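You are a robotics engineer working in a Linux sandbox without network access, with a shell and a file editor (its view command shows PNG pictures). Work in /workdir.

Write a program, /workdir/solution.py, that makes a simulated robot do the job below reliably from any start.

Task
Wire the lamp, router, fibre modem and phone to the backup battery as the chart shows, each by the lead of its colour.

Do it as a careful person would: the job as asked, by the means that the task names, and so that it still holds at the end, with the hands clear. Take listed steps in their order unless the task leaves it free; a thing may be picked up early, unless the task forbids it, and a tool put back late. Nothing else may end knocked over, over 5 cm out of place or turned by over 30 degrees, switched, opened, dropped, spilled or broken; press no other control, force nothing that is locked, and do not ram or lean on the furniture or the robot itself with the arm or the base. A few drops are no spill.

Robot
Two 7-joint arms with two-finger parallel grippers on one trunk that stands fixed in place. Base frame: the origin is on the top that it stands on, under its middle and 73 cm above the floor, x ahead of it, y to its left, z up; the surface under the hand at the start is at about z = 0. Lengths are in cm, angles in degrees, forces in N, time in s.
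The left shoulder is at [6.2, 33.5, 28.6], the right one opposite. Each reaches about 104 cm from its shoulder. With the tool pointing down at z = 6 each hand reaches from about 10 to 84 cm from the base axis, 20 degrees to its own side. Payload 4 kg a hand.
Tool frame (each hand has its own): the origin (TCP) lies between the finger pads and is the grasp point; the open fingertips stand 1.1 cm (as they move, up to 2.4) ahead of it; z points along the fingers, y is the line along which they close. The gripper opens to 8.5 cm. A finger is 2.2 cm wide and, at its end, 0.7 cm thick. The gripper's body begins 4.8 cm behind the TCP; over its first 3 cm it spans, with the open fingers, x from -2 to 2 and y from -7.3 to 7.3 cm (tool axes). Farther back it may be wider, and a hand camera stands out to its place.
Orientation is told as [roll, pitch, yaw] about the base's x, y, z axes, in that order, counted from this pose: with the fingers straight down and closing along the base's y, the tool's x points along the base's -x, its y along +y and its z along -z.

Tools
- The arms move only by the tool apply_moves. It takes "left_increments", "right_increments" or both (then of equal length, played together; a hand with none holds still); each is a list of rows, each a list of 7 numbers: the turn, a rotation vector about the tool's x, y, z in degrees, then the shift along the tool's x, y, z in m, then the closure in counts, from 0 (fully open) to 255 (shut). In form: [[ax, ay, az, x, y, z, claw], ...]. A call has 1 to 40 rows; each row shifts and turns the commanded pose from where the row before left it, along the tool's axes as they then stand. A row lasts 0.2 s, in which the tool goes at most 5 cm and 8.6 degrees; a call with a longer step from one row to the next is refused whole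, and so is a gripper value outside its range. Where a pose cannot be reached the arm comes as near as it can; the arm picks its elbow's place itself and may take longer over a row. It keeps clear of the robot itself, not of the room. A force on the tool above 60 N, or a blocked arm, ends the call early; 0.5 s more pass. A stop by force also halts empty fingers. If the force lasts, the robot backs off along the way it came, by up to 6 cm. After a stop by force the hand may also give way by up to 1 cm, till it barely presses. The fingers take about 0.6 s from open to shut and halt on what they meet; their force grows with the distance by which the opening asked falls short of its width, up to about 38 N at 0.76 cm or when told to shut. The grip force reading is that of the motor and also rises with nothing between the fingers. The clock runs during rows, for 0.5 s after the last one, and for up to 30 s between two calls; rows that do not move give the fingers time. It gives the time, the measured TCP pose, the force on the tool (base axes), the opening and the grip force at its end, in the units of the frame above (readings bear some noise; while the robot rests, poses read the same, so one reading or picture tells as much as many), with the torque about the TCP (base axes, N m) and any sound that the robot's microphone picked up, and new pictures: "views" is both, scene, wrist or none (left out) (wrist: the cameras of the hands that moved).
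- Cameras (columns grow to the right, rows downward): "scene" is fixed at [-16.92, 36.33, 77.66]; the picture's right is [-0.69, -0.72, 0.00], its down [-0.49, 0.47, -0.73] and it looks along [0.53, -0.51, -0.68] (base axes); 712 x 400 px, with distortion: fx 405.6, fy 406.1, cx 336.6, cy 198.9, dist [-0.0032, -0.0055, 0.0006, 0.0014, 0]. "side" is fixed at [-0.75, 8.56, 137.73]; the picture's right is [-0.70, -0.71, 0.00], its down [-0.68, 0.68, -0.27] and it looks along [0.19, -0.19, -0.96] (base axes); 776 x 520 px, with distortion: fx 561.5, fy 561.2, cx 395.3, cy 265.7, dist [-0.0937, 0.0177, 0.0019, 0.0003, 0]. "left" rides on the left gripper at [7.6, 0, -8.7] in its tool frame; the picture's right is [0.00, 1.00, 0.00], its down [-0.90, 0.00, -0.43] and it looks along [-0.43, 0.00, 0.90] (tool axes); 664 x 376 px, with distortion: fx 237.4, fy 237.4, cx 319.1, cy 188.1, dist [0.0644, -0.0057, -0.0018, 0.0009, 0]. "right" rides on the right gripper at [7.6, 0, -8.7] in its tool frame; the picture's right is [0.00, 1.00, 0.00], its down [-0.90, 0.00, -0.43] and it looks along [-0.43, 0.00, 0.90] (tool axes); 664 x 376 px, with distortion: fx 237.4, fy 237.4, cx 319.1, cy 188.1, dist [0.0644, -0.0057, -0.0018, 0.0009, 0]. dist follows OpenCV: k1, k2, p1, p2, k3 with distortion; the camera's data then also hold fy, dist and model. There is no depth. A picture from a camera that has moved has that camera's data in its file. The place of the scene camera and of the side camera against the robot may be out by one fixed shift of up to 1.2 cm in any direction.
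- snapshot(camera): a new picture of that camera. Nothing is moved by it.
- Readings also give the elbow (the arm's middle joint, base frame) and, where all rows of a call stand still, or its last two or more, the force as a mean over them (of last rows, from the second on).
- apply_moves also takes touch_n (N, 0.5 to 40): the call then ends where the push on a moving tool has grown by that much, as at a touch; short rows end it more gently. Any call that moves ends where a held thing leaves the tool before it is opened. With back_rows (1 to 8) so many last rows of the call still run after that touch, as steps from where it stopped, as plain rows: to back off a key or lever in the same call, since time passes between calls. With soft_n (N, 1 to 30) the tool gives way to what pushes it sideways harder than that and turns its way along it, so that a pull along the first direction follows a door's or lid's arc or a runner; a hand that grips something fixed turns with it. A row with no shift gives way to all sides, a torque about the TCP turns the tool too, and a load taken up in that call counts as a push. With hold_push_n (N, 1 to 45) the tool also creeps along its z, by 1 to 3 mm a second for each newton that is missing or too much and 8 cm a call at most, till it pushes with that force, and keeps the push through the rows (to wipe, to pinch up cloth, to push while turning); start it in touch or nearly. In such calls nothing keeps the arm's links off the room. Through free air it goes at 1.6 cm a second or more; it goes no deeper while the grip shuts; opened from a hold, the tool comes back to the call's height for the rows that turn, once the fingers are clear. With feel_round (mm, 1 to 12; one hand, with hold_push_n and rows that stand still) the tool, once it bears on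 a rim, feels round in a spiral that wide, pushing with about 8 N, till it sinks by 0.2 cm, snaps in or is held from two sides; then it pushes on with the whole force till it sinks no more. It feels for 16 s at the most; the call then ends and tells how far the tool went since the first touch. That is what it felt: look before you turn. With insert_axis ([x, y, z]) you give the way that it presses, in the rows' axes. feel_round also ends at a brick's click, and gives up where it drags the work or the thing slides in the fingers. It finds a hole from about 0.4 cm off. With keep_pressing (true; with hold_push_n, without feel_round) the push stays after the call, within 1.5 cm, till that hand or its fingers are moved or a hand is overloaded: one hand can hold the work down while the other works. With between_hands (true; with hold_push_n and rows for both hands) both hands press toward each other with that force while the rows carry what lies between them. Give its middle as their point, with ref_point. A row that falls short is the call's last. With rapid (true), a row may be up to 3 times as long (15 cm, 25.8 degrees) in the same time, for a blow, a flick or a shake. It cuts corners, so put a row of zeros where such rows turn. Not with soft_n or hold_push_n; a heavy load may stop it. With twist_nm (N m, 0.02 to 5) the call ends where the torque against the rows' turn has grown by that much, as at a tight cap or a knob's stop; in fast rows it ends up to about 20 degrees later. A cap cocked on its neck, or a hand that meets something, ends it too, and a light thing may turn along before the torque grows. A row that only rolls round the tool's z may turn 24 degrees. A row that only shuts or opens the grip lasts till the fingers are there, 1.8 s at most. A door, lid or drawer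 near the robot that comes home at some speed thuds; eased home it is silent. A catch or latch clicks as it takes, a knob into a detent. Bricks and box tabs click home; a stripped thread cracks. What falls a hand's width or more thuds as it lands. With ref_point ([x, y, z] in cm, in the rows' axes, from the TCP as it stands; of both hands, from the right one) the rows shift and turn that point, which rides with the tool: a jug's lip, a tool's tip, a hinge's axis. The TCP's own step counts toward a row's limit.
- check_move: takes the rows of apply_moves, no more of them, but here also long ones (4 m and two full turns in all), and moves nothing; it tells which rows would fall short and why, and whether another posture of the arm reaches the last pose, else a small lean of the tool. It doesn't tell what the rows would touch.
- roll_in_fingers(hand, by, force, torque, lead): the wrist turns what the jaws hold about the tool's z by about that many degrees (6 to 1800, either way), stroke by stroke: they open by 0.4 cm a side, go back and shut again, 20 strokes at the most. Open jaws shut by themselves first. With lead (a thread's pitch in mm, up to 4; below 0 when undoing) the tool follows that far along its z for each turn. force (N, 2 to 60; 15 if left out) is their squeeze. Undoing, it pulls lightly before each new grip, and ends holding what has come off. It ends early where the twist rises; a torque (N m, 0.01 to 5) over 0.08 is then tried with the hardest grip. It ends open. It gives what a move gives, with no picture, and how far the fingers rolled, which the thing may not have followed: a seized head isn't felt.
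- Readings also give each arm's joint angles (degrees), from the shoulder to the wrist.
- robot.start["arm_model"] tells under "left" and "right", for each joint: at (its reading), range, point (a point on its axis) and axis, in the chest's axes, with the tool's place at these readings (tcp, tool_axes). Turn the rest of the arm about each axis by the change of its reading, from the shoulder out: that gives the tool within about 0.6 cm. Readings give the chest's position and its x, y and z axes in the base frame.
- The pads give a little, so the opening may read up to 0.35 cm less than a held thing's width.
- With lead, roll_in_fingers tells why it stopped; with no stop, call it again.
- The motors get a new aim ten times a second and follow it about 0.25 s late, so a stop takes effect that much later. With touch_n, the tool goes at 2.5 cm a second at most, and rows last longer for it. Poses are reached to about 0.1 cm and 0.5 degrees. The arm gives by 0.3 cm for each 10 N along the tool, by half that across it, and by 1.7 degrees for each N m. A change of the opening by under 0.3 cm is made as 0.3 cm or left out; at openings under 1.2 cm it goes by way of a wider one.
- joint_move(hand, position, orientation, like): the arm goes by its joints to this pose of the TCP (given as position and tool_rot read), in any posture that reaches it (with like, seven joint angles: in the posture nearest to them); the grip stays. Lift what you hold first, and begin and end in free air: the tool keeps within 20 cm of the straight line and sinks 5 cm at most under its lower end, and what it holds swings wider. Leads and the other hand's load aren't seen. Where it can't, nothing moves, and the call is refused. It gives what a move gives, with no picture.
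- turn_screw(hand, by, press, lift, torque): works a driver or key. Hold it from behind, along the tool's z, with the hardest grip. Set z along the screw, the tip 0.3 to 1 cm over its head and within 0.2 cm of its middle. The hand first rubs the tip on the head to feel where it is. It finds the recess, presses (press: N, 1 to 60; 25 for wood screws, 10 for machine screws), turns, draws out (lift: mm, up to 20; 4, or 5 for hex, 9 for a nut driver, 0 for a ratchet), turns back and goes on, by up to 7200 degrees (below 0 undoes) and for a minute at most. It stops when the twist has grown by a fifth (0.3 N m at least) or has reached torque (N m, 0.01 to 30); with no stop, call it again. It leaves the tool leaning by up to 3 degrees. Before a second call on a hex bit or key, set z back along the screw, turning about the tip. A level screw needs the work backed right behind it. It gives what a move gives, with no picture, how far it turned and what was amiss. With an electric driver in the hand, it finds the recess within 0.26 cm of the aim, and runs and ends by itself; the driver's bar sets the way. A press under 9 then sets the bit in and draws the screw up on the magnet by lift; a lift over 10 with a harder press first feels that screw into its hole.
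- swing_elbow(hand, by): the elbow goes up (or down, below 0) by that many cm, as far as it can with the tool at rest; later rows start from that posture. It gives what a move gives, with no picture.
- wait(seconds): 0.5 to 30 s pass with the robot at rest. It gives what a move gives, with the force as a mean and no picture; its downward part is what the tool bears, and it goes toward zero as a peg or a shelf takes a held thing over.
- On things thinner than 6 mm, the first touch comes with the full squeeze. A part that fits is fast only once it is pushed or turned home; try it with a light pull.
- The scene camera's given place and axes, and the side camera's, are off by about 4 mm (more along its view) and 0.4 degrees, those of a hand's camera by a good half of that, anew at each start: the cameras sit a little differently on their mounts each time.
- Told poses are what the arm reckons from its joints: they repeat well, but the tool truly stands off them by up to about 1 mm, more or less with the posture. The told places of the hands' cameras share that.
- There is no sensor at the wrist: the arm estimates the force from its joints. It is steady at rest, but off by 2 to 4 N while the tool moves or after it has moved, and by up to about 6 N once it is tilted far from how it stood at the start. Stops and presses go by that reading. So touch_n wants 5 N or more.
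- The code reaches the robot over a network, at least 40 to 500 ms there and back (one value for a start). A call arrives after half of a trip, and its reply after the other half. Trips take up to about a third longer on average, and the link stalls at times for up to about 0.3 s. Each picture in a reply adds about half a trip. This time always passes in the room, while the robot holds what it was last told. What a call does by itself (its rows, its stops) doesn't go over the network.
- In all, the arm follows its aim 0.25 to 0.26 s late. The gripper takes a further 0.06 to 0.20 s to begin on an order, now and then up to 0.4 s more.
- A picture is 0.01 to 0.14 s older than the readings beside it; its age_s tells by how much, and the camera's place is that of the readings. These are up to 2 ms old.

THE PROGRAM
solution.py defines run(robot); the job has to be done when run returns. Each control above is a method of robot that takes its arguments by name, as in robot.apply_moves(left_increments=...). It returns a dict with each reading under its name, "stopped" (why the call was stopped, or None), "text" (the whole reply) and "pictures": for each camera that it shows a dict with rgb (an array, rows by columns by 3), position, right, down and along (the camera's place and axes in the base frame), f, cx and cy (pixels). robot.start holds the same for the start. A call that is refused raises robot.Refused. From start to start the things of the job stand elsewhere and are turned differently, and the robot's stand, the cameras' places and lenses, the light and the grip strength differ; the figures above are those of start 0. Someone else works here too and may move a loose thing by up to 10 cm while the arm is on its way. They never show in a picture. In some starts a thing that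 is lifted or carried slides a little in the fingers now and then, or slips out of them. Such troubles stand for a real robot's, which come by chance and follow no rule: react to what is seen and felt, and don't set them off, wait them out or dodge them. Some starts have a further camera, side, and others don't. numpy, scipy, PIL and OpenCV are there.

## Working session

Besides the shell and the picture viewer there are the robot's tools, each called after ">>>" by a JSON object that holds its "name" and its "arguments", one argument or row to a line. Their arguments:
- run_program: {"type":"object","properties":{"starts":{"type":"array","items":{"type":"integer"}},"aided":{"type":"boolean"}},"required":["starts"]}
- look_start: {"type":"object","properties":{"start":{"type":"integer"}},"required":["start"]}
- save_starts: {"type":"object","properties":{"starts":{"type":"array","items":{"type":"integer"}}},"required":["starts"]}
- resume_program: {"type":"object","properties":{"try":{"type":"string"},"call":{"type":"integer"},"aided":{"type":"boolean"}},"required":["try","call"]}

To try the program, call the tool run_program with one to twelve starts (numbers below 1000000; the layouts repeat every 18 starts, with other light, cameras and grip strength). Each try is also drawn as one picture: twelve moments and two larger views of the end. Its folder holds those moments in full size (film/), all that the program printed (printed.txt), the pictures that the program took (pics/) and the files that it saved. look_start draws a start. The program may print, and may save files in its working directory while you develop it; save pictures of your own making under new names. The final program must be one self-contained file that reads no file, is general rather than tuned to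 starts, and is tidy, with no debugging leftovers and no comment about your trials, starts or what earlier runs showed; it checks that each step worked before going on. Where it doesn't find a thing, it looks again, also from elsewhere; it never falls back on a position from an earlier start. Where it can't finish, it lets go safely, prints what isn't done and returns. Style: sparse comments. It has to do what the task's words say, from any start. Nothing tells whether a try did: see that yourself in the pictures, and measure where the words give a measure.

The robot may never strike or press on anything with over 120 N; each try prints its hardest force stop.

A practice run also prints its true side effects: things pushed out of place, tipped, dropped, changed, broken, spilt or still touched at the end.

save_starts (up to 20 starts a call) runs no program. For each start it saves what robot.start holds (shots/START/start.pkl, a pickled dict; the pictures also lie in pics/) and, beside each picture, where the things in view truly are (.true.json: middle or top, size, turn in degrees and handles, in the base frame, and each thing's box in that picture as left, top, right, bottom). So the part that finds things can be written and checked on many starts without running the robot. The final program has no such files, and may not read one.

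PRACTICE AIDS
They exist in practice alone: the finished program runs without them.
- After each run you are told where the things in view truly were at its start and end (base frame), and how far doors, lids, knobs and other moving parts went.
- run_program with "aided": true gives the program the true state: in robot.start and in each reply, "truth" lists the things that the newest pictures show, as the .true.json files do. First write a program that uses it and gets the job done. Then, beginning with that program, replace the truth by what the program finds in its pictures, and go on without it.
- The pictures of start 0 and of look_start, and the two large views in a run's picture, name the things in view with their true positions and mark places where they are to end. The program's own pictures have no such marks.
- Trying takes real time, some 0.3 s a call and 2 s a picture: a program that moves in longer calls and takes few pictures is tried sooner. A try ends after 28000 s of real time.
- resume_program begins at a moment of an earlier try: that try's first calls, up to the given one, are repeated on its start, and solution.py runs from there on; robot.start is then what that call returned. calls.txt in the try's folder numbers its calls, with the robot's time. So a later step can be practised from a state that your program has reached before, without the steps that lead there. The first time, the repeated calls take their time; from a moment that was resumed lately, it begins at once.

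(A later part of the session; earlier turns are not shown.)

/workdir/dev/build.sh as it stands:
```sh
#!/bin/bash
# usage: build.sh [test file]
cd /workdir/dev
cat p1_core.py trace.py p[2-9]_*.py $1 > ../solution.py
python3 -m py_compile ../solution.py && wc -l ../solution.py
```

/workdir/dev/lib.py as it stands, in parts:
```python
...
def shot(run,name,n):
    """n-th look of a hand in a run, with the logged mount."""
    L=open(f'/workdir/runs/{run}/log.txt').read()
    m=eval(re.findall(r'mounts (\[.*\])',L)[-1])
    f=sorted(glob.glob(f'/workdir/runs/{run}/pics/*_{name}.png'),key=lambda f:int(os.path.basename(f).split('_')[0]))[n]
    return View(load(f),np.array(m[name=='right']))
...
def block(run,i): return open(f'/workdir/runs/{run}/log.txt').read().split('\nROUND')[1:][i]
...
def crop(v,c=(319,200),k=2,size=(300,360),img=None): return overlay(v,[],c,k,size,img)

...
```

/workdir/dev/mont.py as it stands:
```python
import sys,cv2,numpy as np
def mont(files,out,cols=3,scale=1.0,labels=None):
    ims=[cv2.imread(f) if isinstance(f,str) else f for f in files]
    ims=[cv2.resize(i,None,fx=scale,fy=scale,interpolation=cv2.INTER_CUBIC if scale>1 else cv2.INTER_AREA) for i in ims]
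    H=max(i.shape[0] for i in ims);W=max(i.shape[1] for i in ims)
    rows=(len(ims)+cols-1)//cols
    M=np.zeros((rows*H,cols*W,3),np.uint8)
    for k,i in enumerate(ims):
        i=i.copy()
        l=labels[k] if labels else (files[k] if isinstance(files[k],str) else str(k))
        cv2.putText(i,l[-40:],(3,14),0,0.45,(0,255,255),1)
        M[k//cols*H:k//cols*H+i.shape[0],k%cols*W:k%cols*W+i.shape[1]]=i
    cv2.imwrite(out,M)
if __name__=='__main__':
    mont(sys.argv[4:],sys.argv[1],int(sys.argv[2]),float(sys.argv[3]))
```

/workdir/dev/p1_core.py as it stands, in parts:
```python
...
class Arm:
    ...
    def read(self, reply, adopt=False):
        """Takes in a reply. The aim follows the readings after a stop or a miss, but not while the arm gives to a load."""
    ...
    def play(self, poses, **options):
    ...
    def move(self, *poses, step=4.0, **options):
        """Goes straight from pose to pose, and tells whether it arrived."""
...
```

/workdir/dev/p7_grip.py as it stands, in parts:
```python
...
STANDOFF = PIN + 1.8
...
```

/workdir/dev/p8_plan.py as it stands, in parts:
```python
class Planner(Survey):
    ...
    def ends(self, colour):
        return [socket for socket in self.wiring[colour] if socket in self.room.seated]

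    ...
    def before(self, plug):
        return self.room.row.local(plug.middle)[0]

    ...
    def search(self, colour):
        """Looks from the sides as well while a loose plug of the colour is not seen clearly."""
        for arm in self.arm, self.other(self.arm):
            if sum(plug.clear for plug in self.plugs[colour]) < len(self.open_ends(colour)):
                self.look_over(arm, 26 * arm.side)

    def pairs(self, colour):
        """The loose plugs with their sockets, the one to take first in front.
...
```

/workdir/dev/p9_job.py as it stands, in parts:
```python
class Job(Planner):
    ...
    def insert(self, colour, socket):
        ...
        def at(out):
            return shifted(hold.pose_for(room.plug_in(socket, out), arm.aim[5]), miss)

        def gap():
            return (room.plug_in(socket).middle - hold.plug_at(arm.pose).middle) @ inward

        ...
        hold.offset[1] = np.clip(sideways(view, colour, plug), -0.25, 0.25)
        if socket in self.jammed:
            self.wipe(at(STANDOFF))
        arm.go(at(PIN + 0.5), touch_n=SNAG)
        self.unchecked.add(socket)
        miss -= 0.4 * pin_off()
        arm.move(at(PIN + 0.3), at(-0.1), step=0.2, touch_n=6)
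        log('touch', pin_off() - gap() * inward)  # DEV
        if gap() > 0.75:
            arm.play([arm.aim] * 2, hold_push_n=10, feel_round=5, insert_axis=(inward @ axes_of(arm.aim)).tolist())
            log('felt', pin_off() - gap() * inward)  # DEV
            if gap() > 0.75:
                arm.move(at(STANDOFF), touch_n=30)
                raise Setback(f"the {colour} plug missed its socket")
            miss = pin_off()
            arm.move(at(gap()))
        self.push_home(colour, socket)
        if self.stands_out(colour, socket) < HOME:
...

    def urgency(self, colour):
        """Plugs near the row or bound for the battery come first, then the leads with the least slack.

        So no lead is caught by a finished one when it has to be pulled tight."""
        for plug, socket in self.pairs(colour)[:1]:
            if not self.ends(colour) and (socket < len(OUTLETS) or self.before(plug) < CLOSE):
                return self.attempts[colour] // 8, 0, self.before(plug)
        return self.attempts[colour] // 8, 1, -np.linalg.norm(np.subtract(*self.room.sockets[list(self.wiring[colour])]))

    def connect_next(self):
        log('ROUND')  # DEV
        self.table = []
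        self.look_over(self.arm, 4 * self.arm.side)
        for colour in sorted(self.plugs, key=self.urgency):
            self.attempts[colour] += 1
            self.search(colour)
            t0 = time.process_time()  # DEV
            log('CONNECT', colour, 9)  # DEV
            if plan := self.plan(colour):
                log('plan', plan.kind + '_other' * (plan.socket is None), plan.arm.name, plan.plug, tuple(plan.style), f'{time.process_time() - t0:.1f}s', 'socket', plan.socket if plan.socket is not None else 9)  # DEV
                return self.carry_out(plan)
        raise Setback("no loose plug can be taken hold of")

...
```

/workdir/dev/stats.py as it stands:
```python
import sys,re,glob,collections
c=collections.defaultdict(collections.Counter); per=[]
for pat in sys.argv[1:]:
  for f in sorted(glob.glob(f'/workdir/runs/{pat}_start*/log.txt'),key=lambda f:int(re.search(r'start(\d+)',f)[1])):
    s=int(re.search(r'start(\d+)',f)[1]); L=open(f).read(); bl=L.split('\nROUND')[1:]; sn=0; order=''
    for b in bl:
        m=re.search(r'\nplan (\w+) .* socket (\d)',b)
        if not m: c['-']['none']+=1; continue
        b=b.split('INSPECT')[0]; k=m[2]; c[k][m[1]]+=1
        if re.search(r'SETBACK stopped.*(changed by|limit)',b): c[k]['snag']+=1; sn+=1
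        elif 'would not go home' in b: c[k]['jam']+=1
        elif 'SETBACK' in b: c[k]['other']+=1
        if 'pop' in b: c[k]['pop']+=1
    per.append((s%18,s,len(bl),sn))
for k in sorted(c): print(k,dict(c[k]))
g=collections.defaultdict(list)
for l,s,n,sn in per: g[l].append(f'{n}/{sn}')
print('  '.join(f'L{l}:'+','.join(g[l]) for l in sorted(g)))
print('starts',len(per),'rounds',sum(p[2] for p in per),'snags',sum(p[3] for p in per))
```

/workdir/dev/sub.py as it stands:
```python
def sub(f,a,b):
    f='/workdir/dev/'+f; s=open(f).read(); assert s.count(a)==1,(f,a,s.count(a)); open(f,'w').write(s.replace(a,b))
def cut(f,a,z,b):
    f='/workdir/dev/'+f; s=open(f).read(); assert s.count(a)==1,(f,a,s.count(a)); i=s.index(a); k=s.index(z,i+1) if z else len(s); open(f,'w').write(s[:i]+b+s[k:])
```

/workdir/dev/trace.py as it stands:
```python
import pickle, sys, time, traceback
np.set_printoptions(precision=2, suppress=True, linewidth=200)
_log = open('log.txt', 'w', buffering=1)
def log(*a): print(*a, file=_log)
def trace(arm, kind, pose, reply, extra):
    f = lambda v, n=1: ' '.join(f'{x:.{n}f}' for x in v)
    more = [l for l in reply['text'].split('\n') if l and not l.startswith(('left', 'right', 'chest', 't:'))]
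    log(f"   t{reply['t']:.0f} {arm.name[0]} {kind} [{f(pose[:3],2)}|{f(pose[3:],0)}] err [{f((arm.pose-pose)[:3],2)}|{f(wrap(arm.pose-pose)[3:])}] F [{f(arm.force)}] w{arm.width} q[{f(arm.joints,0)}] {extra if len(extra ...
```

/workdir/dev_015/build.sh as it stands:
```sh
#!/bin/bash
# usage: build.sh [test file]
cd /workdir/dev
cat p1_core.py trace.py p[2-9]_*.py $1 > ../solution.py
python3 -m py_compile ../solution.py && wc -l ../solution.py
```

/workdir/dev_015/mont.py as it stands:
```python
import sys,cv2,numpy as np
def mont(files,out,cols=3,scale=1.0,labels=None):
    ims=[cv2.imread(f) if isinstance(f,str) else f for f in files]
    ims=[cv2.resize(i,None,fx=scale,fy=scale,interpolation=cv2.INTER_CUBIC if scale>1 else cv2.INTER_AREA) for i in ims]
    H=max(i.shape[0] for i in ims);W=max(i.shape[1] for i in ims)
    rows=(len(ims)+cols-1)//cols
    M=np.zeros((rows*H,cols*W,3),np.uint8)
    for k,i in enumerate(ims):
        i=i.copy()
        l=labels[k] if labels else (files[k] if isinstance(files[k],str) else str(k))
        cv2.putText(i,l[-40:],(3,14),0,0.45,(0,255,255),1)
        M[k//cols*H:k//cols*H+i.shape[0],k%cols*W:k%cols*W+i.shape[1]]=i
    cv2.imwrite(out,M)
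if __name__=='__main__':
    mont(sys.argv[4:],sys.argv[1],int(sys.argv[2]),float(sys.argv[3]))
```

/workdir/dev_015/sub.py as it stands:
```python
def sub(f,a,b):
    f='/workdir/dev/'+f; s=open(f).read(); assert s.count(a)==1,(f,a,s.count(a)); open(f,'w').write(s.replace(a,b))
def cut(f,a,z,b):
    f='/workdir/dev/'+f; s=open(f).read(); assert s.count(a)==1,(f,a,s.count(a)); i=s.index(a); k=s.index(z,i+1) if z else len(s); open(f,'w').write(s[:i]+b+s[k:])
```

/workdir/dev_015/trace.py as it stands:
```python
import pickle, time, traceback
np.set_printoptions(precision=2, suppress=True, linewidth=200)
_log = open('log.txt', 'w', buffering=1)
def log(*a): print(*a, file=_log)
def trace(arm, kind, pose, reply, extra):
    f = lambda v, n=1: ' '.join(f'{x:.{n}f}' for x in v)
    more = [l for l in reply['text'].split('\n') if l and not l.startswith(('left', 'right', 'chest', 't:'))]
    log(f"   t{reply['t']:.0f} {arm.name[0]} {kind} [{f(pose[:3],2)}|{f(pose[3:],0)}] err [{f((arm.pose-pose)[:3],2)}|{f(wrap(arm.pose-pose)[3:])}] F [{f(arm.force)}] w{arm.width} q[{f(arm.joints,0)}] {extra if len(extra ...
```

```bash
cd /workdir; rm -rf dev_031; mkdir dev_031; cp dev/p*.py dev/trace.py dev_031/; python3 - <<'E'
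exec(open('/workdir/dev/sub.py').read())
cut('p9_job.py','    def urgency(self, colour):','    def connect_next','''    def urgency(self, colour):
        """Every lead gets one end in before any is finished, and those with the least slack are finished first.

        So a plug seldom has to be carried out over a finished lead that lies on its cable."""
        for plug, _ in self.pairs(colour)[:1]:
            if not self.ends(colour):
                return self.attempts[colour] // 8, 0, self.before(plug)
        return self.attempts[colour] // 8, 1, -np.linalg.norm(np.subtract(*self.room.sockets[list(self.wiring[colour])]))

''')
E
bash dev/build.sh
```

```text
1648 ../solution.py
```

>>> {"name": "run_program", "arguments": {
  "starts": [72,56,81,99,83,65,67,53,61,77]
}}

```text
start 72: the program ran to its end; ended at 1035 s after 402 calls; force stops 0; side effects: none; picture: runs/032_start72/film.png
truly, at the start (base frame, cm): yellow lead middle [24.5, -41.9, 0.4]; yellow plug middle [30.6, -25.7, 0.8], turned -118.0 degrees; yellow plug middle [34.7, -29.6, 0.8], turned -106.0 degrees; red lead middle [29.3, 6.4, 0.3]; red plug middle [27.3, -10.1, 0.8], turned 94.0 degrees; red plug middle [32.5, -10.0, 0.8], turned 84.0 degrees; blue lead middle [35.7, 12.7, 0.3]; blue plug middle [31.0, -2.9, 0.8], turned -147.0 degrees; blue plug middle [36.1, -3.9, 0.8], turned 68.0 degrees; green lead middle [24.2, -33.9, 0.3]; green plug middle [14.6, -20.1, 0.8], turned 146.0 degrees; green plug middle [19.3, -18.0, 0.8], turned 171.0 degrees
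truly, at the end (base frame, cm): yellow lead middle [35.4, -2.2, 3.4]; yellow plug middle [40.0, 24.5, 3.5], turned 38.0 degrees; yellow plug middle [40.0, -20.0, 3.5], turned -20.0 degrees; red lead middle [25.2, -2.0, 1.2]; red plug middle [40.0, -10.0, 3.5], turned -177.0 degrees; red plug middle [40.0, 9.0, 3.5], turned 156.0 degrees; blue lead middle [28.2, -13.2, 1.5]; blue plug middle [40.0, -33.5, 3.5], turned 175.0 degrees; blue plug middle [40.0, -5.0, 3.5], turned 121.0 degrees; green lead middle [33.7, -27.8, 2.6]; green plug middle [40.0, -15.0, 3.5], turned -90.0 degrees; green plug middle [40.0, -48.5, 3.5], turned 89.0 degrees
All four leads are plugged in.

start 56: the program ran to its end; ended at 1384 s after 569 calls; force stops 0; side effects: none; picture: runs/032_start56/film.png
truly, at the start (base frame, cm): yellow lead middle [27.0, -26.1, 0.3]; yellow plug middle [31.8, -10.1, 0.8], turned -5.0 degrees; yellow plug middle [36.5, -12.3, 0.8], turned -7.0 degrees; red lead middle [21.3, 16.8, 0.3]; red plug middle [19.0, 0.2, 0.8], turned 93.0 degrees; red plug middle [24.2, 0.3, 0.8], turned 90.0 degrees; blue lead middle [38.4, 25.3, 0.3]; blue plug middle [36.7, 9.8, 0.8], turned 85.0 degrees; blue plug middle [41.8, 8.6, 0.8], turned 89.0 degrees; green lead middle [20.3, -41.7, 0.3]; green plug middle [21.5, -25.0, 0.8], turned 49.0 degrees; green plug middle [26.6, -26.2, 0.8], turned 92.0 degrees
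truly, at the end (base frame, cm): yellow lead middle [37.2, 3.3, 2.4]; yellow plug middle [45.0, 29.5, 3.5], turned 1.0 degrees; yellow plug middle [45.0, -15.0, 3.5], turned 36.0 degrees; red lead middle [29.2, 5.4, 1.3]; red plug middle [45.0, -5.0, 3.5], turned -151.0 degrees; red plug middle [45.0, 14.0, 3.5], turned -169.0 degrees; blue lead middle [35.0, -13.6, 2.3]; blue plug middle [45.0, -28.5, 3.5], turned -114.0 degrees; blue plug middle [45.0, 0.0, 3.5], turned 156.0 degrees; green lead middle [38.2, -21.6, 2.0]; green plug middle [45.0, -10.0, 3.5], turned -36.0 degrees; green plug middle [45.0, -43.5, 3.5], turned 25.0 degrees
All four leads are plugged in.

start 81: the program ran to its end; ended at 1183 s after 449 calls; force stops 0; side effects: none; picture: runs/032_start81/film.png
truly, at the start (base frame, cm): yellow lead middle [27.6, -37.8, 0.3]; yellow plug middle [32.6, -20.9, 0.8], turned 47.0 degrees; yellow plug middle [36.6, -25.5, 0.8], turned -171.0 degrees; red lead middle [34.5, 5.2, 0.3]; red plug middle [36.4, -6.2, 0.8], turned 41.0 degrees; red plug middle [40.6, -9.2, 0.8], turned 66.0 degrees; blue lead middle [39.4, 21.9, 0.3]; blue plug middle [35.8, 7.0, 0.8], turned 59.0 degrees; blue plug middle [40.5, 4.8, 0.8], turned 81.0 degrees; green lead middle [24.9, -38.1, 0.5]; green plug middle [23.1, -21.5, 0.8], turned 52.0 degrees; green plug middle [28.3, -21.9, 0.8], turned -88.0 degrees
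truly, at the end (base frame, cm): yellow lead middle [33.8, 7.2, 1.4]; yellow plug middle [45.0, 29.5, 3.5], turned 78.0 degrees; yellow plug middle [45.0, -15.0, 3.5], turned -47.0 degrees; red lead middle [30.0, 2.0, 1.1]; red plug middle [45.0, -5.0, 3.5], turned 44.0 degrees; red plug middle [45.0, 14.0, 3.5], turned 142.0 degrees; blue lead middle [34.1, -16.2, 2.1]; blue plug middle [45.0, -28.5, 3.5], turned -127.0 degrees; blue plug middle [45.0, 0.0, 3.5], turned 137.0 degrees; green lead middle [30.9, -26.9, 1.2]; green plug middle [45.0, -10.0, 3.5], turned 3.0 degrees; green plug middle [45.0, -43.5, 3.5], turned -62.0 degrees
All four leads are plugged in.

start 99: the program ran to its end; ended at 1629 s after 719 calls; force stops 0; side effects: none; picture: runs/032_start99/film.png
truly, at the start (base frame, cm): yellow lead middle [27.6, -37.8, 0.3]; yellow plug middle [32.6, -20.9, 0.8], turned 47.0 degrees; yellow plug middle [36.6, -25.5, 0.8], turned -171.0 degrees; red lead middle [34.5, 5.2, 0.3]; red plug middle [36.4, -6.2, 0.8], turned 41.0 degrees; red plug middle [40.6, -9.2, 0.8], turned 66.0 degrees; blue lead middle [39.4, 21.9, 0.3]; blue plug middle [35.8, 7.0, 0.8], turned 59.0 degrees; blue plug middle [40.5, 4.8, 0.8], turned 81.0 degrees; green lead middle [24.9, -38.1, 0.5]; green plug middle [23.1, -21.5, 0.8], turned 52.0 degrees; green plug middle [28.3, -21.9, 0.8], turned -88.0 degrees
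truly, at the end (base frame, cm): yellow lead middle [35.5, 5.9, 1.8]; yellow plug middle [45.0, 29.5, 3.5], turned 55.0 degrees; yellow plug middle [45.0, -15.0, 3.5], turned -28.0 degrees; red lead middle [36.2, -2.7, 1.5]; red plug middle [45.0, -5.0, 3.5], turned -156.0 degrees; red plug middle [45.0, 14.0, 3.5], turned -173.0 degrees; blue lead middle [35.2, -17.3, 2.7]; blue plug middle [45.0, -28.5, 3.5], turned -128.0 degrees; blue plug middle [45.0, 0.0, 3.5], turned 125.0 degrees; green lead middle [30.9, -26.9, 1.1]; green plug middle [45.0, -10.0, 3.5], turned 28.0 degrees; green plug middle [45.0, -43.5, 3.5], turned 25.0 degrees
All four leads are plugged in.

start 83: the program ran to its end; ended at 943 s after 359 calls; force stops 0; side effects: none; picture: runs/032_start83/film.png
truly, at the start (base frame, cm): yellow lead middle [34.4, -25.0, 0.3]; yellow plug middle [28.8, -8.9, 0.8], turned 109.0 degrees; yellow plug middle [34.0, -9.5, 0.8], turned 77.0 degrees; red lead middle [31.8, 27.2, 0.3]; red plug middle [25.0, 12.0, 0.8], turned 73.0 degrees; red plug middle [30.0, 10.6, 0.8], turned -51.0 degrees; blue lead middle [32.4, 15.4, 0.7]; blue plug middle [35.2, -0.6, 0.8], turned -133.0 degrees; blue plug middle [40.1, 0.9, 0.8], turned 163.0 degrees; green lead middle [27.3, -40.5, 0.3]; green plug middle [26.4, -23.9, 0.8], turned 61.0 degrees; green plug middle [31.6, -24.4, 0.8], turned 55.0 degrees
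truly, at the end (base frame, cm): yellow lead middle [34.1, 6.8, 1.3]; yellow plug middle [45.0, 29.5, 3.5], turned 88.0 degrees; yellow plug middle [45.0, -15.0, 3.5], turned 44.0 degrees; red lead middle [29.6, 5.1, 1.2]; red plug middle [45.0, -5.0, 3.5], turned -169.0 degrees; red plug middle [45.0, 14.0, 3.5], turned -175.0 degrees; blue lead middle [38.3, -5.4, 2.5]; blue plug middle [45.0, -28.5, 3.5], turned -90.0 degrees; blue plug middle [45.0, 0.0, 3.5], turned 158.0 degrees; green lead middle [30.9, -26.9, 1.1]; green plug middle [45.0, -43.5, 3.5], turned -59.0 degrees
All four leads are plugged in.

start 65: the program ran to its end; ended at 1019 s after 360 calls; force stops 0; side effects: none; picture: runs/032_start65/film.png
truly, at the start (base frame, cm): yellow lead middle [34.4, -25.0, 0.3]; yellow plug middle [28.8, -8.9, 0.8], turned 109.0 degrees; yellow plug middle [34.0, -9.5, 0.8], turned 77.0 degrees; red lead middle [31.8, 27.2, 0.3]; red plug middle [25.0, 12.0, 0.8], turned 73.0 degrees; red plug middle [30.0, 10.6, 0.8], turned -51.0 degrees; blue lead middle [32.4, 15.4, 0.7]; blue plug middle [35.2, -0.6, 0.8], turned -133.0 degrees; blue plug middle [40.1, 0.9, 0.8], turned 163.0 degrees; green lead middle [27.3, -40.5, 0.3]; green plug middle [26.4, -23.9, 0.8], turned 61.0 degrees; green plug middle [31.6, -24.4, 0.8], turned 55.0 degrees
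truly, at the end (base frame, cm): yellow lead middle [34.1, 6.8, 1.3]; yellow plug middle [45.0, 29.5, 3.5], turned 3.0 degrees; yellow plug middle [45.0, -15.0, 3.5], turned 8.0 degrees; red lead middle [29.6, 5.2, 1.2]; red plug middle [45.0, -5.0, 3.5], turned -150.0 degrees; red plug middle [45.0, 14.0, 3.5], turned -134.0 degrees; blue lead middle [38.4, -5.3, 2.5]; blue plug middle [45.0, -28.5, 3.5], turned -104.0 degrees; blue plug middle [45.0, 0.0, 3.5], turned 179.0 degrees; green lead middle [30.9, -26.9, 1.1]; green plug middle [45.0, -10.0, 3.5], turned 11.0 degrees; green plug middle [45.0, -43.5, 3.5], turned -13.0 degrees
All four leads are plugged in.

start 67: the program ran to its end; ended at 1087 s after 445 calls; force stops 0; side effects: none; picture: runs/032_start67/film.png
truly, at the start (base frame, cm): yellow lead middle [33.8, -28.1, 0.4]; yellow plug middle [32.8, -11.5, 0.8], turned 165.0 degrees; yellow plug middle [37.9, -12.0, 0.8], turned 89.0 degrees; red lead middle [14.8, 10.1, 0.3]; red plug middle [20.0, -5.8, 0.8], turned 119.0 degrees; red plug middle [24.6, -3.4, 0.8], turned 116.0 degrees; blue lead middle [25.8, 23.4, 0.3]; blue plug middle [32.5, 8.1, 0.8], turned 145.0 degrees; blue plug middle [36.8, 10.9, 0.8], turned 140.0 degrees; green lead middle [30.0, -31.6, 0.4]; green plug middle [21.5, -16.8, 0.8], turned 137.0 degrees; green plug middle [25.1, -16.3, 0.8], turned -118.0 degrees
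truly, at the end (base frame, cm): yellow lead middle [32.6, 3.0, 2.6]; yellow plug middle [40.0, 29.5, 3.5], turned 45.0 degrees; yellow plug middle [40.0, -15.0, 3.5], turned 19.0 degrees; red lead middle [24.2, 5.4, 1.3]; red plug middle [40.0, -5.0, 3.5], turned 138.0 degrees; red plug middle [40.0, 14.0, 3.5], turned -152.0 degrees; blue lead middle [30.2, -12.8, 2.7]; blue plug middle [39.9, -28.5, 3.6], turned -90.0 degrees; blue plug middle [40.0, 0.0, 3.5], turned 116.0 degrees; green lead middle [32.4, -24.2, 2.3]; green plug middle [40.0, -10.0, 3.5], turned 90.0 degrees; green plug middle [40.0, -43.5, 3.5], turned 22.0 degrees
All four leads are plugged in.

start 53: the program ran to its end; ended at 987 s after 424 calls; force stops 0; side effects: none; picture: runs/032_start53/film.png
truly, at the start (base frame, cm): yellow lead middle [39.1, -40.8, 0.3]; yellow plug middle [33.5, -26.4, 0.8], turned 143.0 degrees; yellow plug middle [37.9, -23.7, 0.8], turned 110.0 degrees; red lead middle [31.5, 9.3, 0.3]; red plug middle [23.5, -6.3, 0.8], turned 100.0 degrees; red plug middle [29.0, -6.3, 0.8], turned -138.0 degrees; blue lead middle [39.7, 17.5, 0.3]; blue plug middle [34.8, 2.6, 0.8], turned -103.0 degrees; blue plug middle [38.6, -0.1, 0.8], turned 81.0 degrees; green lead middle [24.9, -35.7, 0.3]; green plug middle [19.2, -20.0, 0.8], turned 77.0 degrees; green plug middle [24.3, -19.0, 0.8], turned 97.0 degrees
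truly, at the end (base frame, cm): yellow lead middle [33.7, 7.3, 1.4]; yellow plug middle [45.0, 29.5, 3.5], turned 89.0 degrees; yellow plug middle [45.0, -15.0, 3.5], turned 9.0 degrees; red lead middle [33.8, 2.7, 2.2]; red plug middle [45.0, -5.0, 3.5], turned 166.0 degrees; red plug middle [45.0, 14.0, 3.5], turned 179.0 degrees; blue lead middle [32.8, -9.2, 1.6]; blue plug middle [45.0, -28.5, 3.5], turned 171.0 degrees; blue plug middle [45.0, 0.0, 3.5], turned -152.0 degrees; green lead middle [30.9, -26.8, 1.2]; green plug middle [45.0, -10.0, 3.5], turned -68.0 degrees; green plug middle [45.0, -43.5, 3.5], turned 27.0 degrees
All four leads are plugged in.

start 61: the program ran to its end; ended at 882 s after 349 calls; force stops 0; side effects: none; picture: runs/032_start61/film.png
truly, at the start (base frame, cm): yellow lead middle [38.3, -34.5, 0.3]; yellow plug middle [33.1, -18.7, 0.8], turned 135.0 degrees; yellow plug middle [38.3, -17.8, 0.8], turned 91.0 degrees; red lead middle [11.7, 4.8, 0.3]; red plug middle [20.1, -9.7, 0.8], turned 131.0 degrees; red plug middle [24.1, -6.4, 0.8], turned 128.0 degrees; blue lead middle [36.9, 17.2, 0.3]; blue plug middle [30.7, 1.7, 0.8], turned 100.0 degrees; blue plug middle [35.8, 0.5, 0.8], turned 95.0 degrees; green lead middle [29.4, -22.1, 0.3]; green plug middle [33.0, -7.6, 0.8], turned 78.0 degrees; green plug middle [38.2, -7.8, 0.8], turned 62.0 degrees
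truly, at the end (base frame, cm): yellow lead middle [34.8, 6.2, 1.7]; yellow plug middle [45.0, 29.5, 3.5], turned -6.0 degrees; yellow plug middle [45.0, -15.0, 3.5], turned -18.0 degrees; red lead middle [29.2, 5.9, 1.2]; red plug middle [45.0, -5.0, 3.5], turned 113.0 degrees; red plug middle [45.0, 14.0, 3.5], turned 167.0 degrees; blue lead middle [30.2, -13.4, 1.2]; blue plug middle [45.0, -28.5, 3.5], turned 149.0 degrees; blue plug middle [45.0, 0.0, 3.5], turned 173.0 degrees; green lead middle [31.8, -25.3, 1.1]; green plug middle [45.0, -10.0, 3.5], turned -38.0 degrees; green plug middle [45.0, -43.5, 3.5], turned -25.0 degrees
All four leads are plugged in.

start 77: the program ran to its end; ended at 940 s after 360 calls; force stops 0; side effects: none; picture: runs/032_start77/film.png
truly, at the start (base frame, cm): yellow lead middle [31.8, -27.1, 0.4]; yellow plug middle [33.1, -10.6, 0.8], turned -102.0 degrees; yellow plug middle [38.3, -11.6, 0.8], turned -76.0 degrees; red lead middle [25.4, 19.9, 0.5]; red plug middle [19.6, 4.3, 0.8], turned 45.0 degrees; red plug middle [24.7, 3.1, 0.8], turned -100.0 degrees; blue lead middle [26.7, 19.8, 0.3]; blue plug middle [29.1, 2.4, 0.8], turned 102.0 degrees; blue plug middle [34.1, 5.9, 0.8], turned 123.0 degrees; green lead middle [33.2, -25.0, 0.4]; green plug middle [21.5, -13.2, 0.8], turned 154.0 degrees; green plug middle [25.6, -10.0, 0.8], turned 146.0 degrees
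truly, at the end (base frame, cm): yellow lead middle [40.8, 2.9, 3.4]; yellow plug middle [45.0, 29.5, 3.5], turned 81.0 degrees; yellow plug middle [45.0, -15.0, 3.5], turned 10.0 degrees; red lead middle [29.5, 4.1, 1.2]; red plug middle [45.0, -5.0, 3.5], turned 135.0 degrees; red plug middle [45.0, 14.0, 3.5], turned 154.0 degrees; blue lead middle [35.7, -6.5, 1.8]; blue plug middle [45.0, -28.5, 3.5], turned -175.0 degrees; blue plug middle [45.0, 0.0, 3.5], turned 175.0 degrees; green lead middle [39.3, -23.1, 2.2]; green plug middle [45.0, -10.0, 3.5], turned -90.0 degrees; green plug middle [45.0, -43.5, 3.5], turned 78.0 degrees
All four leads are plugged in.
```

```bash
cd /workdir; python3 dev/stats.py 032; python3 dev/rep.py 032 -b | grep -v '^$' | cut -c1-100
```

```text
0 {'direct': 10}
1 {'direct': 19, 'jam': 1, 'tug': 5, 'other': 13, 'move': 6, 'snag': 1}
2 {'direct': 13, 'tug': 3, 'other': 3, 'move': 1}
3 {'direct': 10}
4 {'direct': 10}
5 {'direct': 10, 'move': 2}
6 {'direct': 16, 'other': 3, 'jam': 2, 'snag': 1, 'tug': 1}
7 {'direct': 11, 'other': 1}
L0:9/0  L2:16/0  L5:8/0  L7:8/0  L9:12/1,30/1  L11:8/0,8/0  L13:10/0  L17:8/0
starts 10 rounds 117 snags 2
== start 53 L 17 [] t 986 All four leads are plugged in.
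B0 Y3 R5 G7 Y4 G2 B6 
7 R1 direct R (33,-1,-14) l11^ S.05f0.80 !! SNAG row 1 !! shake off
== start 56 L 2 [] t 1384 All four leads are plugged in.
B0 Y3 G7 R5 Y4 
5 G2 tug L (15,-20,-175) l0
6 G2 tug L (17,-24,177) l15
7 G2 tug L (22,-28,-177) l0
8 G2 direct R (18,-23,-97) l11b-20 z1.24 p20 !! a finger met something beside the green plug 
9 G2 direct R (18,-23,-97) l8b-20 z1.23 p20 !! a finger met something beside the green plug 
10 G2 move L (18,-23,-97) l15 z1.30 p20
G2 
12 B6 direct R (38,7,319) l11^ !! the blue plug missed its socket  S-1.23f0.00
13 B6 direct R (39,-29,-66) l11^ z1.02 p20 P28:-.37 P40:-.21 P40:-.14 !! the blue plug would not go 
B6 R1 
== start 61 L 7 [] t 882 All four leads are plugged in.
Y3 G7 B0 R5 Y4 G2 B6 R1 
== start 65 L 11 [] t 1019 All four leads are plugged in.
B0 P28:-.48 P40:.01* Y3 G7 R5 Y4 G2 B6 R1 
== start 67 L 13 [] t 1086 All four leads are plugged in.
Y3 B0 G7 R5 Y4 G2 
6 B6 direct L (34,6,360) l11 !! the blue plug missed its socket  Sf0.00
7 B6 direct L (29,-36,-76) l11 z1.13 p-14 P28:-.58 P40:-.50 P40:-.39 !! the blue plug would not go h
B6 P28:-.30 P40:-.10* R1 
== start 72 L 0 [] t 1035 All four leads are plugged in.
B0 P40:.12* Y3 R5 
3 G7 direct R (19,-18,116) l11b14 !! the green plug missed its socket  S-1.23f0.00
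G7 Y4 G2 B6 R1 
== start 77 L 5 [] t 940 All four leads are plugged in.
Y3 B0 G7 R5 Y4 G2 B6 R1 
== start 81 L 9 [] t 1183 All four leads are plugged in.
B0 
1 R5 move R (41,-9,-126) l-15
R5 Y3 G7 Y4 G2 
7 B6 direct R (36,7,-98) l11 !! a finger met something beside the blue plug 
8 B6 direct R (36,5,-69) l11 !! SNAG row 7
9 B6 tug L (40,-18,3) l-15b14T
B6 R1 
== start 83 L 11 [] t 943 All four leads are plugged in.
B0 P28:-.31 P40:.01* Y3 G7 R5 Y4 G2 B6 R1 
== start 99 L 9 [] t 1629 All four leads are plugged in.
0 R5 move L (41,-9,-126) l-15
B0 R5 Y3 G7 Y4 
6 G2 direct L (30,-2,66) l11^ z0.93 p3 !! the left hand fell short 
G2 B6 
9 R1 direct R (33,-4,-106) l11^ P28:.61 P40:.55 P40:.50 !! the red plug would not go home  S-1.23f0.
10 R1 tug R (41,2,-25) l30 !! the red lead is not where it was 
11 R1 tug R (38,2,13) l0
12 R1 tug R (29,-8,-71) l0
13 R1 direct R (31,3,16) l11 z1.13 p25 !! the red plug is not held with its pin ahead 
14 R1 direct R (24,7,46) l11 !! the red plug is not where it was 
15 R1 direct R (24,7,46) l11 !! the red plug is not where it was 
16 R1 move R (24,7,46) l0 !! the red plug is not where it was 
17 R1 move R (24,7,43) l0T z1.65 p41
18 R1 direct R (26,11,28) l11 !! the red plug is not where it was 
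19 R1 direct R (26,11,33) l11 !! the red plug is not where it was 
20 R1 move R (26,11,27) l0 !! the red plug is not where it was 
21 R1 move R (26,11,27) l0T !! the red plug is not where it was 
22 R1 tug L (22,8,64) l0
23 <thud> R1 direct L (35,-3,-37) l11^ z1.91 p28 !! the red plug slid in the fingers 
24 R1 direct L (39,1,0) l11 z1.60 p35 !! a finger met something beside the red plug 
25 R1 direct L (39,1,-1) l11 z1.57 p36 !! a finger met something beside the red plug 
26 R1 move L (39,1,-1) l0 z1.56 p35 !! a finger met something beside the red plug 
27 R1 move L (39,1,0) l-15 z1.60 p35 !! SNAG row 5
28 R1 tug L (35,2,-12) l0
29 <thud> R1 direct R (37,-6,-88) l11^ z1.01 p11
```

```bash
cd /workdir; python3 -m py_compile solution.py && grep -c DEV solution.py; rm -rf dev_032; mkdir dev_032; cp dev/p*.py dev/trace.py dev_032/; for p in "56 12" "56 13" "67 6" "67 7" "67 8" "72 3" "99 9" "99 23" "99 29"; do set -- $p; python3 dev/rep.py 032 $1 | grep "^$2 " | cut -c1-175; done
```

```text
35
12 B6 direct R (38,7,319) l11^ g.25 ih-.13,.25,-.33 T-1.11 FELT-.77,-.13,-.07 !! the blue plug missed its socket  I6 S-1.23f0.00
13 B6 direct R (39,-29,-66) l11^ z1.02 p20 g-.45,.53 ih-.02,-.53 T-.56 P28:-.37 P40:-.21 P40:-.14 !! the blue plug would not go home  I6 S-1.23f0.00
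6 B6 direct L (34,6,360) l11 g.37,.21 ih.07,.29,-.23 T-1.08 FELT-.79,-.04,-.44 !! the blue plug missed its socket  I6 Sf0.00
7 B6 direct L (29,-36,-76) l11 z1.13 p-14 g.23,-.01,.91 ih.07,.15,-.09 T-.94 FELT-.63,-.05,-.49 P28:-.58 P40:-.50 P40:-.39 !! the blue plug would not go home  I6 Sf0.00
8 B6 direct L (26,-25,-62) l11 g.03,-.21 ih.08,-.09,-.09 T-.90 FELT-.63,-.08,.20 P28:-.30 P40:-.10* S-.13
3 G7 direct R (19,-18,116) l11b14 g-.13,-.51,.94 ih-.08,-.01,-.03 T-1.00 FELT-.76,.09,.10 !! the green plug missed its socket  I7 S-1.23f0.00
9 R1 direct R (33,-4,-106) l11^ g.01,-.13,.94 ih.32,-.23,.17 T-1.05 FELT.57,-.02,.49 P28:.61 P40:.55 P40:.50 !! the red plug would not go home  I1 S-1.23f0.39
23 <thud> R1 direct L (35,-3,-37) l11^ z1.91 p28 g.55,-.91,.59 ih.14,.71,.13 !! the red plug slid in the fingers 
29 <thud> R1 direct R (37,-6,-88) l11^ z1.01 p11 g-.01,-.13 ih.11,.23,-.09 T-.91 FELT-.49,.03,-.08 P28:.01* S.07 I7 S-.05 P28:.04 I6 S-.17 P28:.01 I3 S.03 P28:-.02 I2 S-.03 P2
```

```bash
cd /workdir; python3 - <<'E'
exec(open('/workdir/dev/lib.py').read())
def before(run,r,key):
    b=block(run,r).split(key)[0]; m=re.findall(r'look (\w+) (\d+)',b)[-1]; return shot(run,m[0],int(m[1]))
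def after(run,r,key):
    m=re.search(key+r'.*?look (\w+) (\d+)',block(run,r),re.S); return shot(run,m[1],int(m[2]))
ims=[];lab=[]
for run,r in ('032_start56',12),('032_start67',6),('032_start72',3),('032_start99',9):
    ims.append(crop(before(run,r,'inhand'),(319,215),2,(340,300))); lab.append(f'{run[9:]}:{r} in hand')
for run,r in ('032_start56',12),('032_start67',6),('032_start72',3),('032_start99',9):
    ims.append(crop(after(run,r,'INSPECT'),(319,215),2,(340,300))); lab.append('socket after')
ims=[np.clip(i.astype(float)*1.4,0,255).astype(np.uint8) for i in ims]
mont(ims,'/workdir/view/m.png',4,1.0,lab)
E
```

```text
(no output)
```

View /workdir/view/m.png

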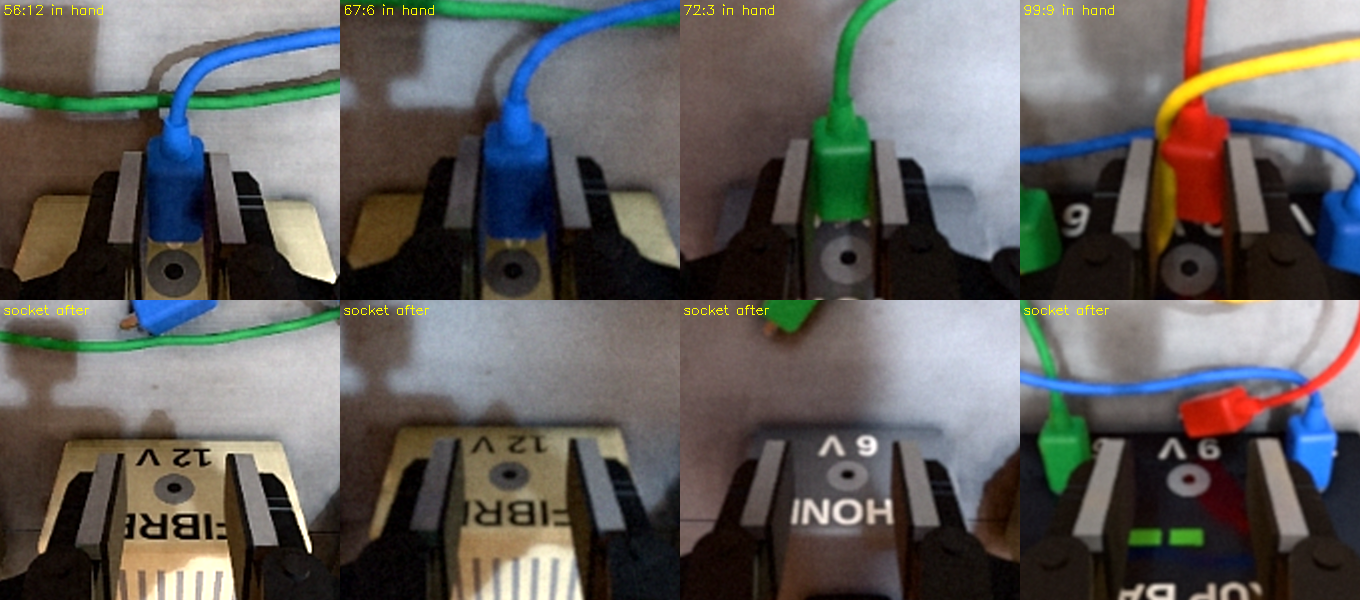

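```bash
cd /workdir; python3 - <<'E'
exec(open('/workdir/dev/sub.py').read())
sub('p9_job.py','''        if gap() > 0.75:
            arm.play(''','''        if (rim := gap()) > 0.75:
            arm.play(''')
sub('p9_job.py','''            if gap() > 0.75:
                arm.move(at(STANDOFF), touch_n=30)''','''            if gap() > np.clip(rim - 0.2, 0.75, 0.9):
                arm.move(at(STANDOFF), touch_n=30)''')
E
bash dev/build.sh; for s in 73 75 76 78 62 64 66 68 69 70; do echo -n "$s:L$((s%18)) "; done
```

```text
1648 ../solution.py
73:L1 75:L3 76:L4 78:L6 62:L8 64:L10 66:L12 68:L14 69:L15 70:L16 
```

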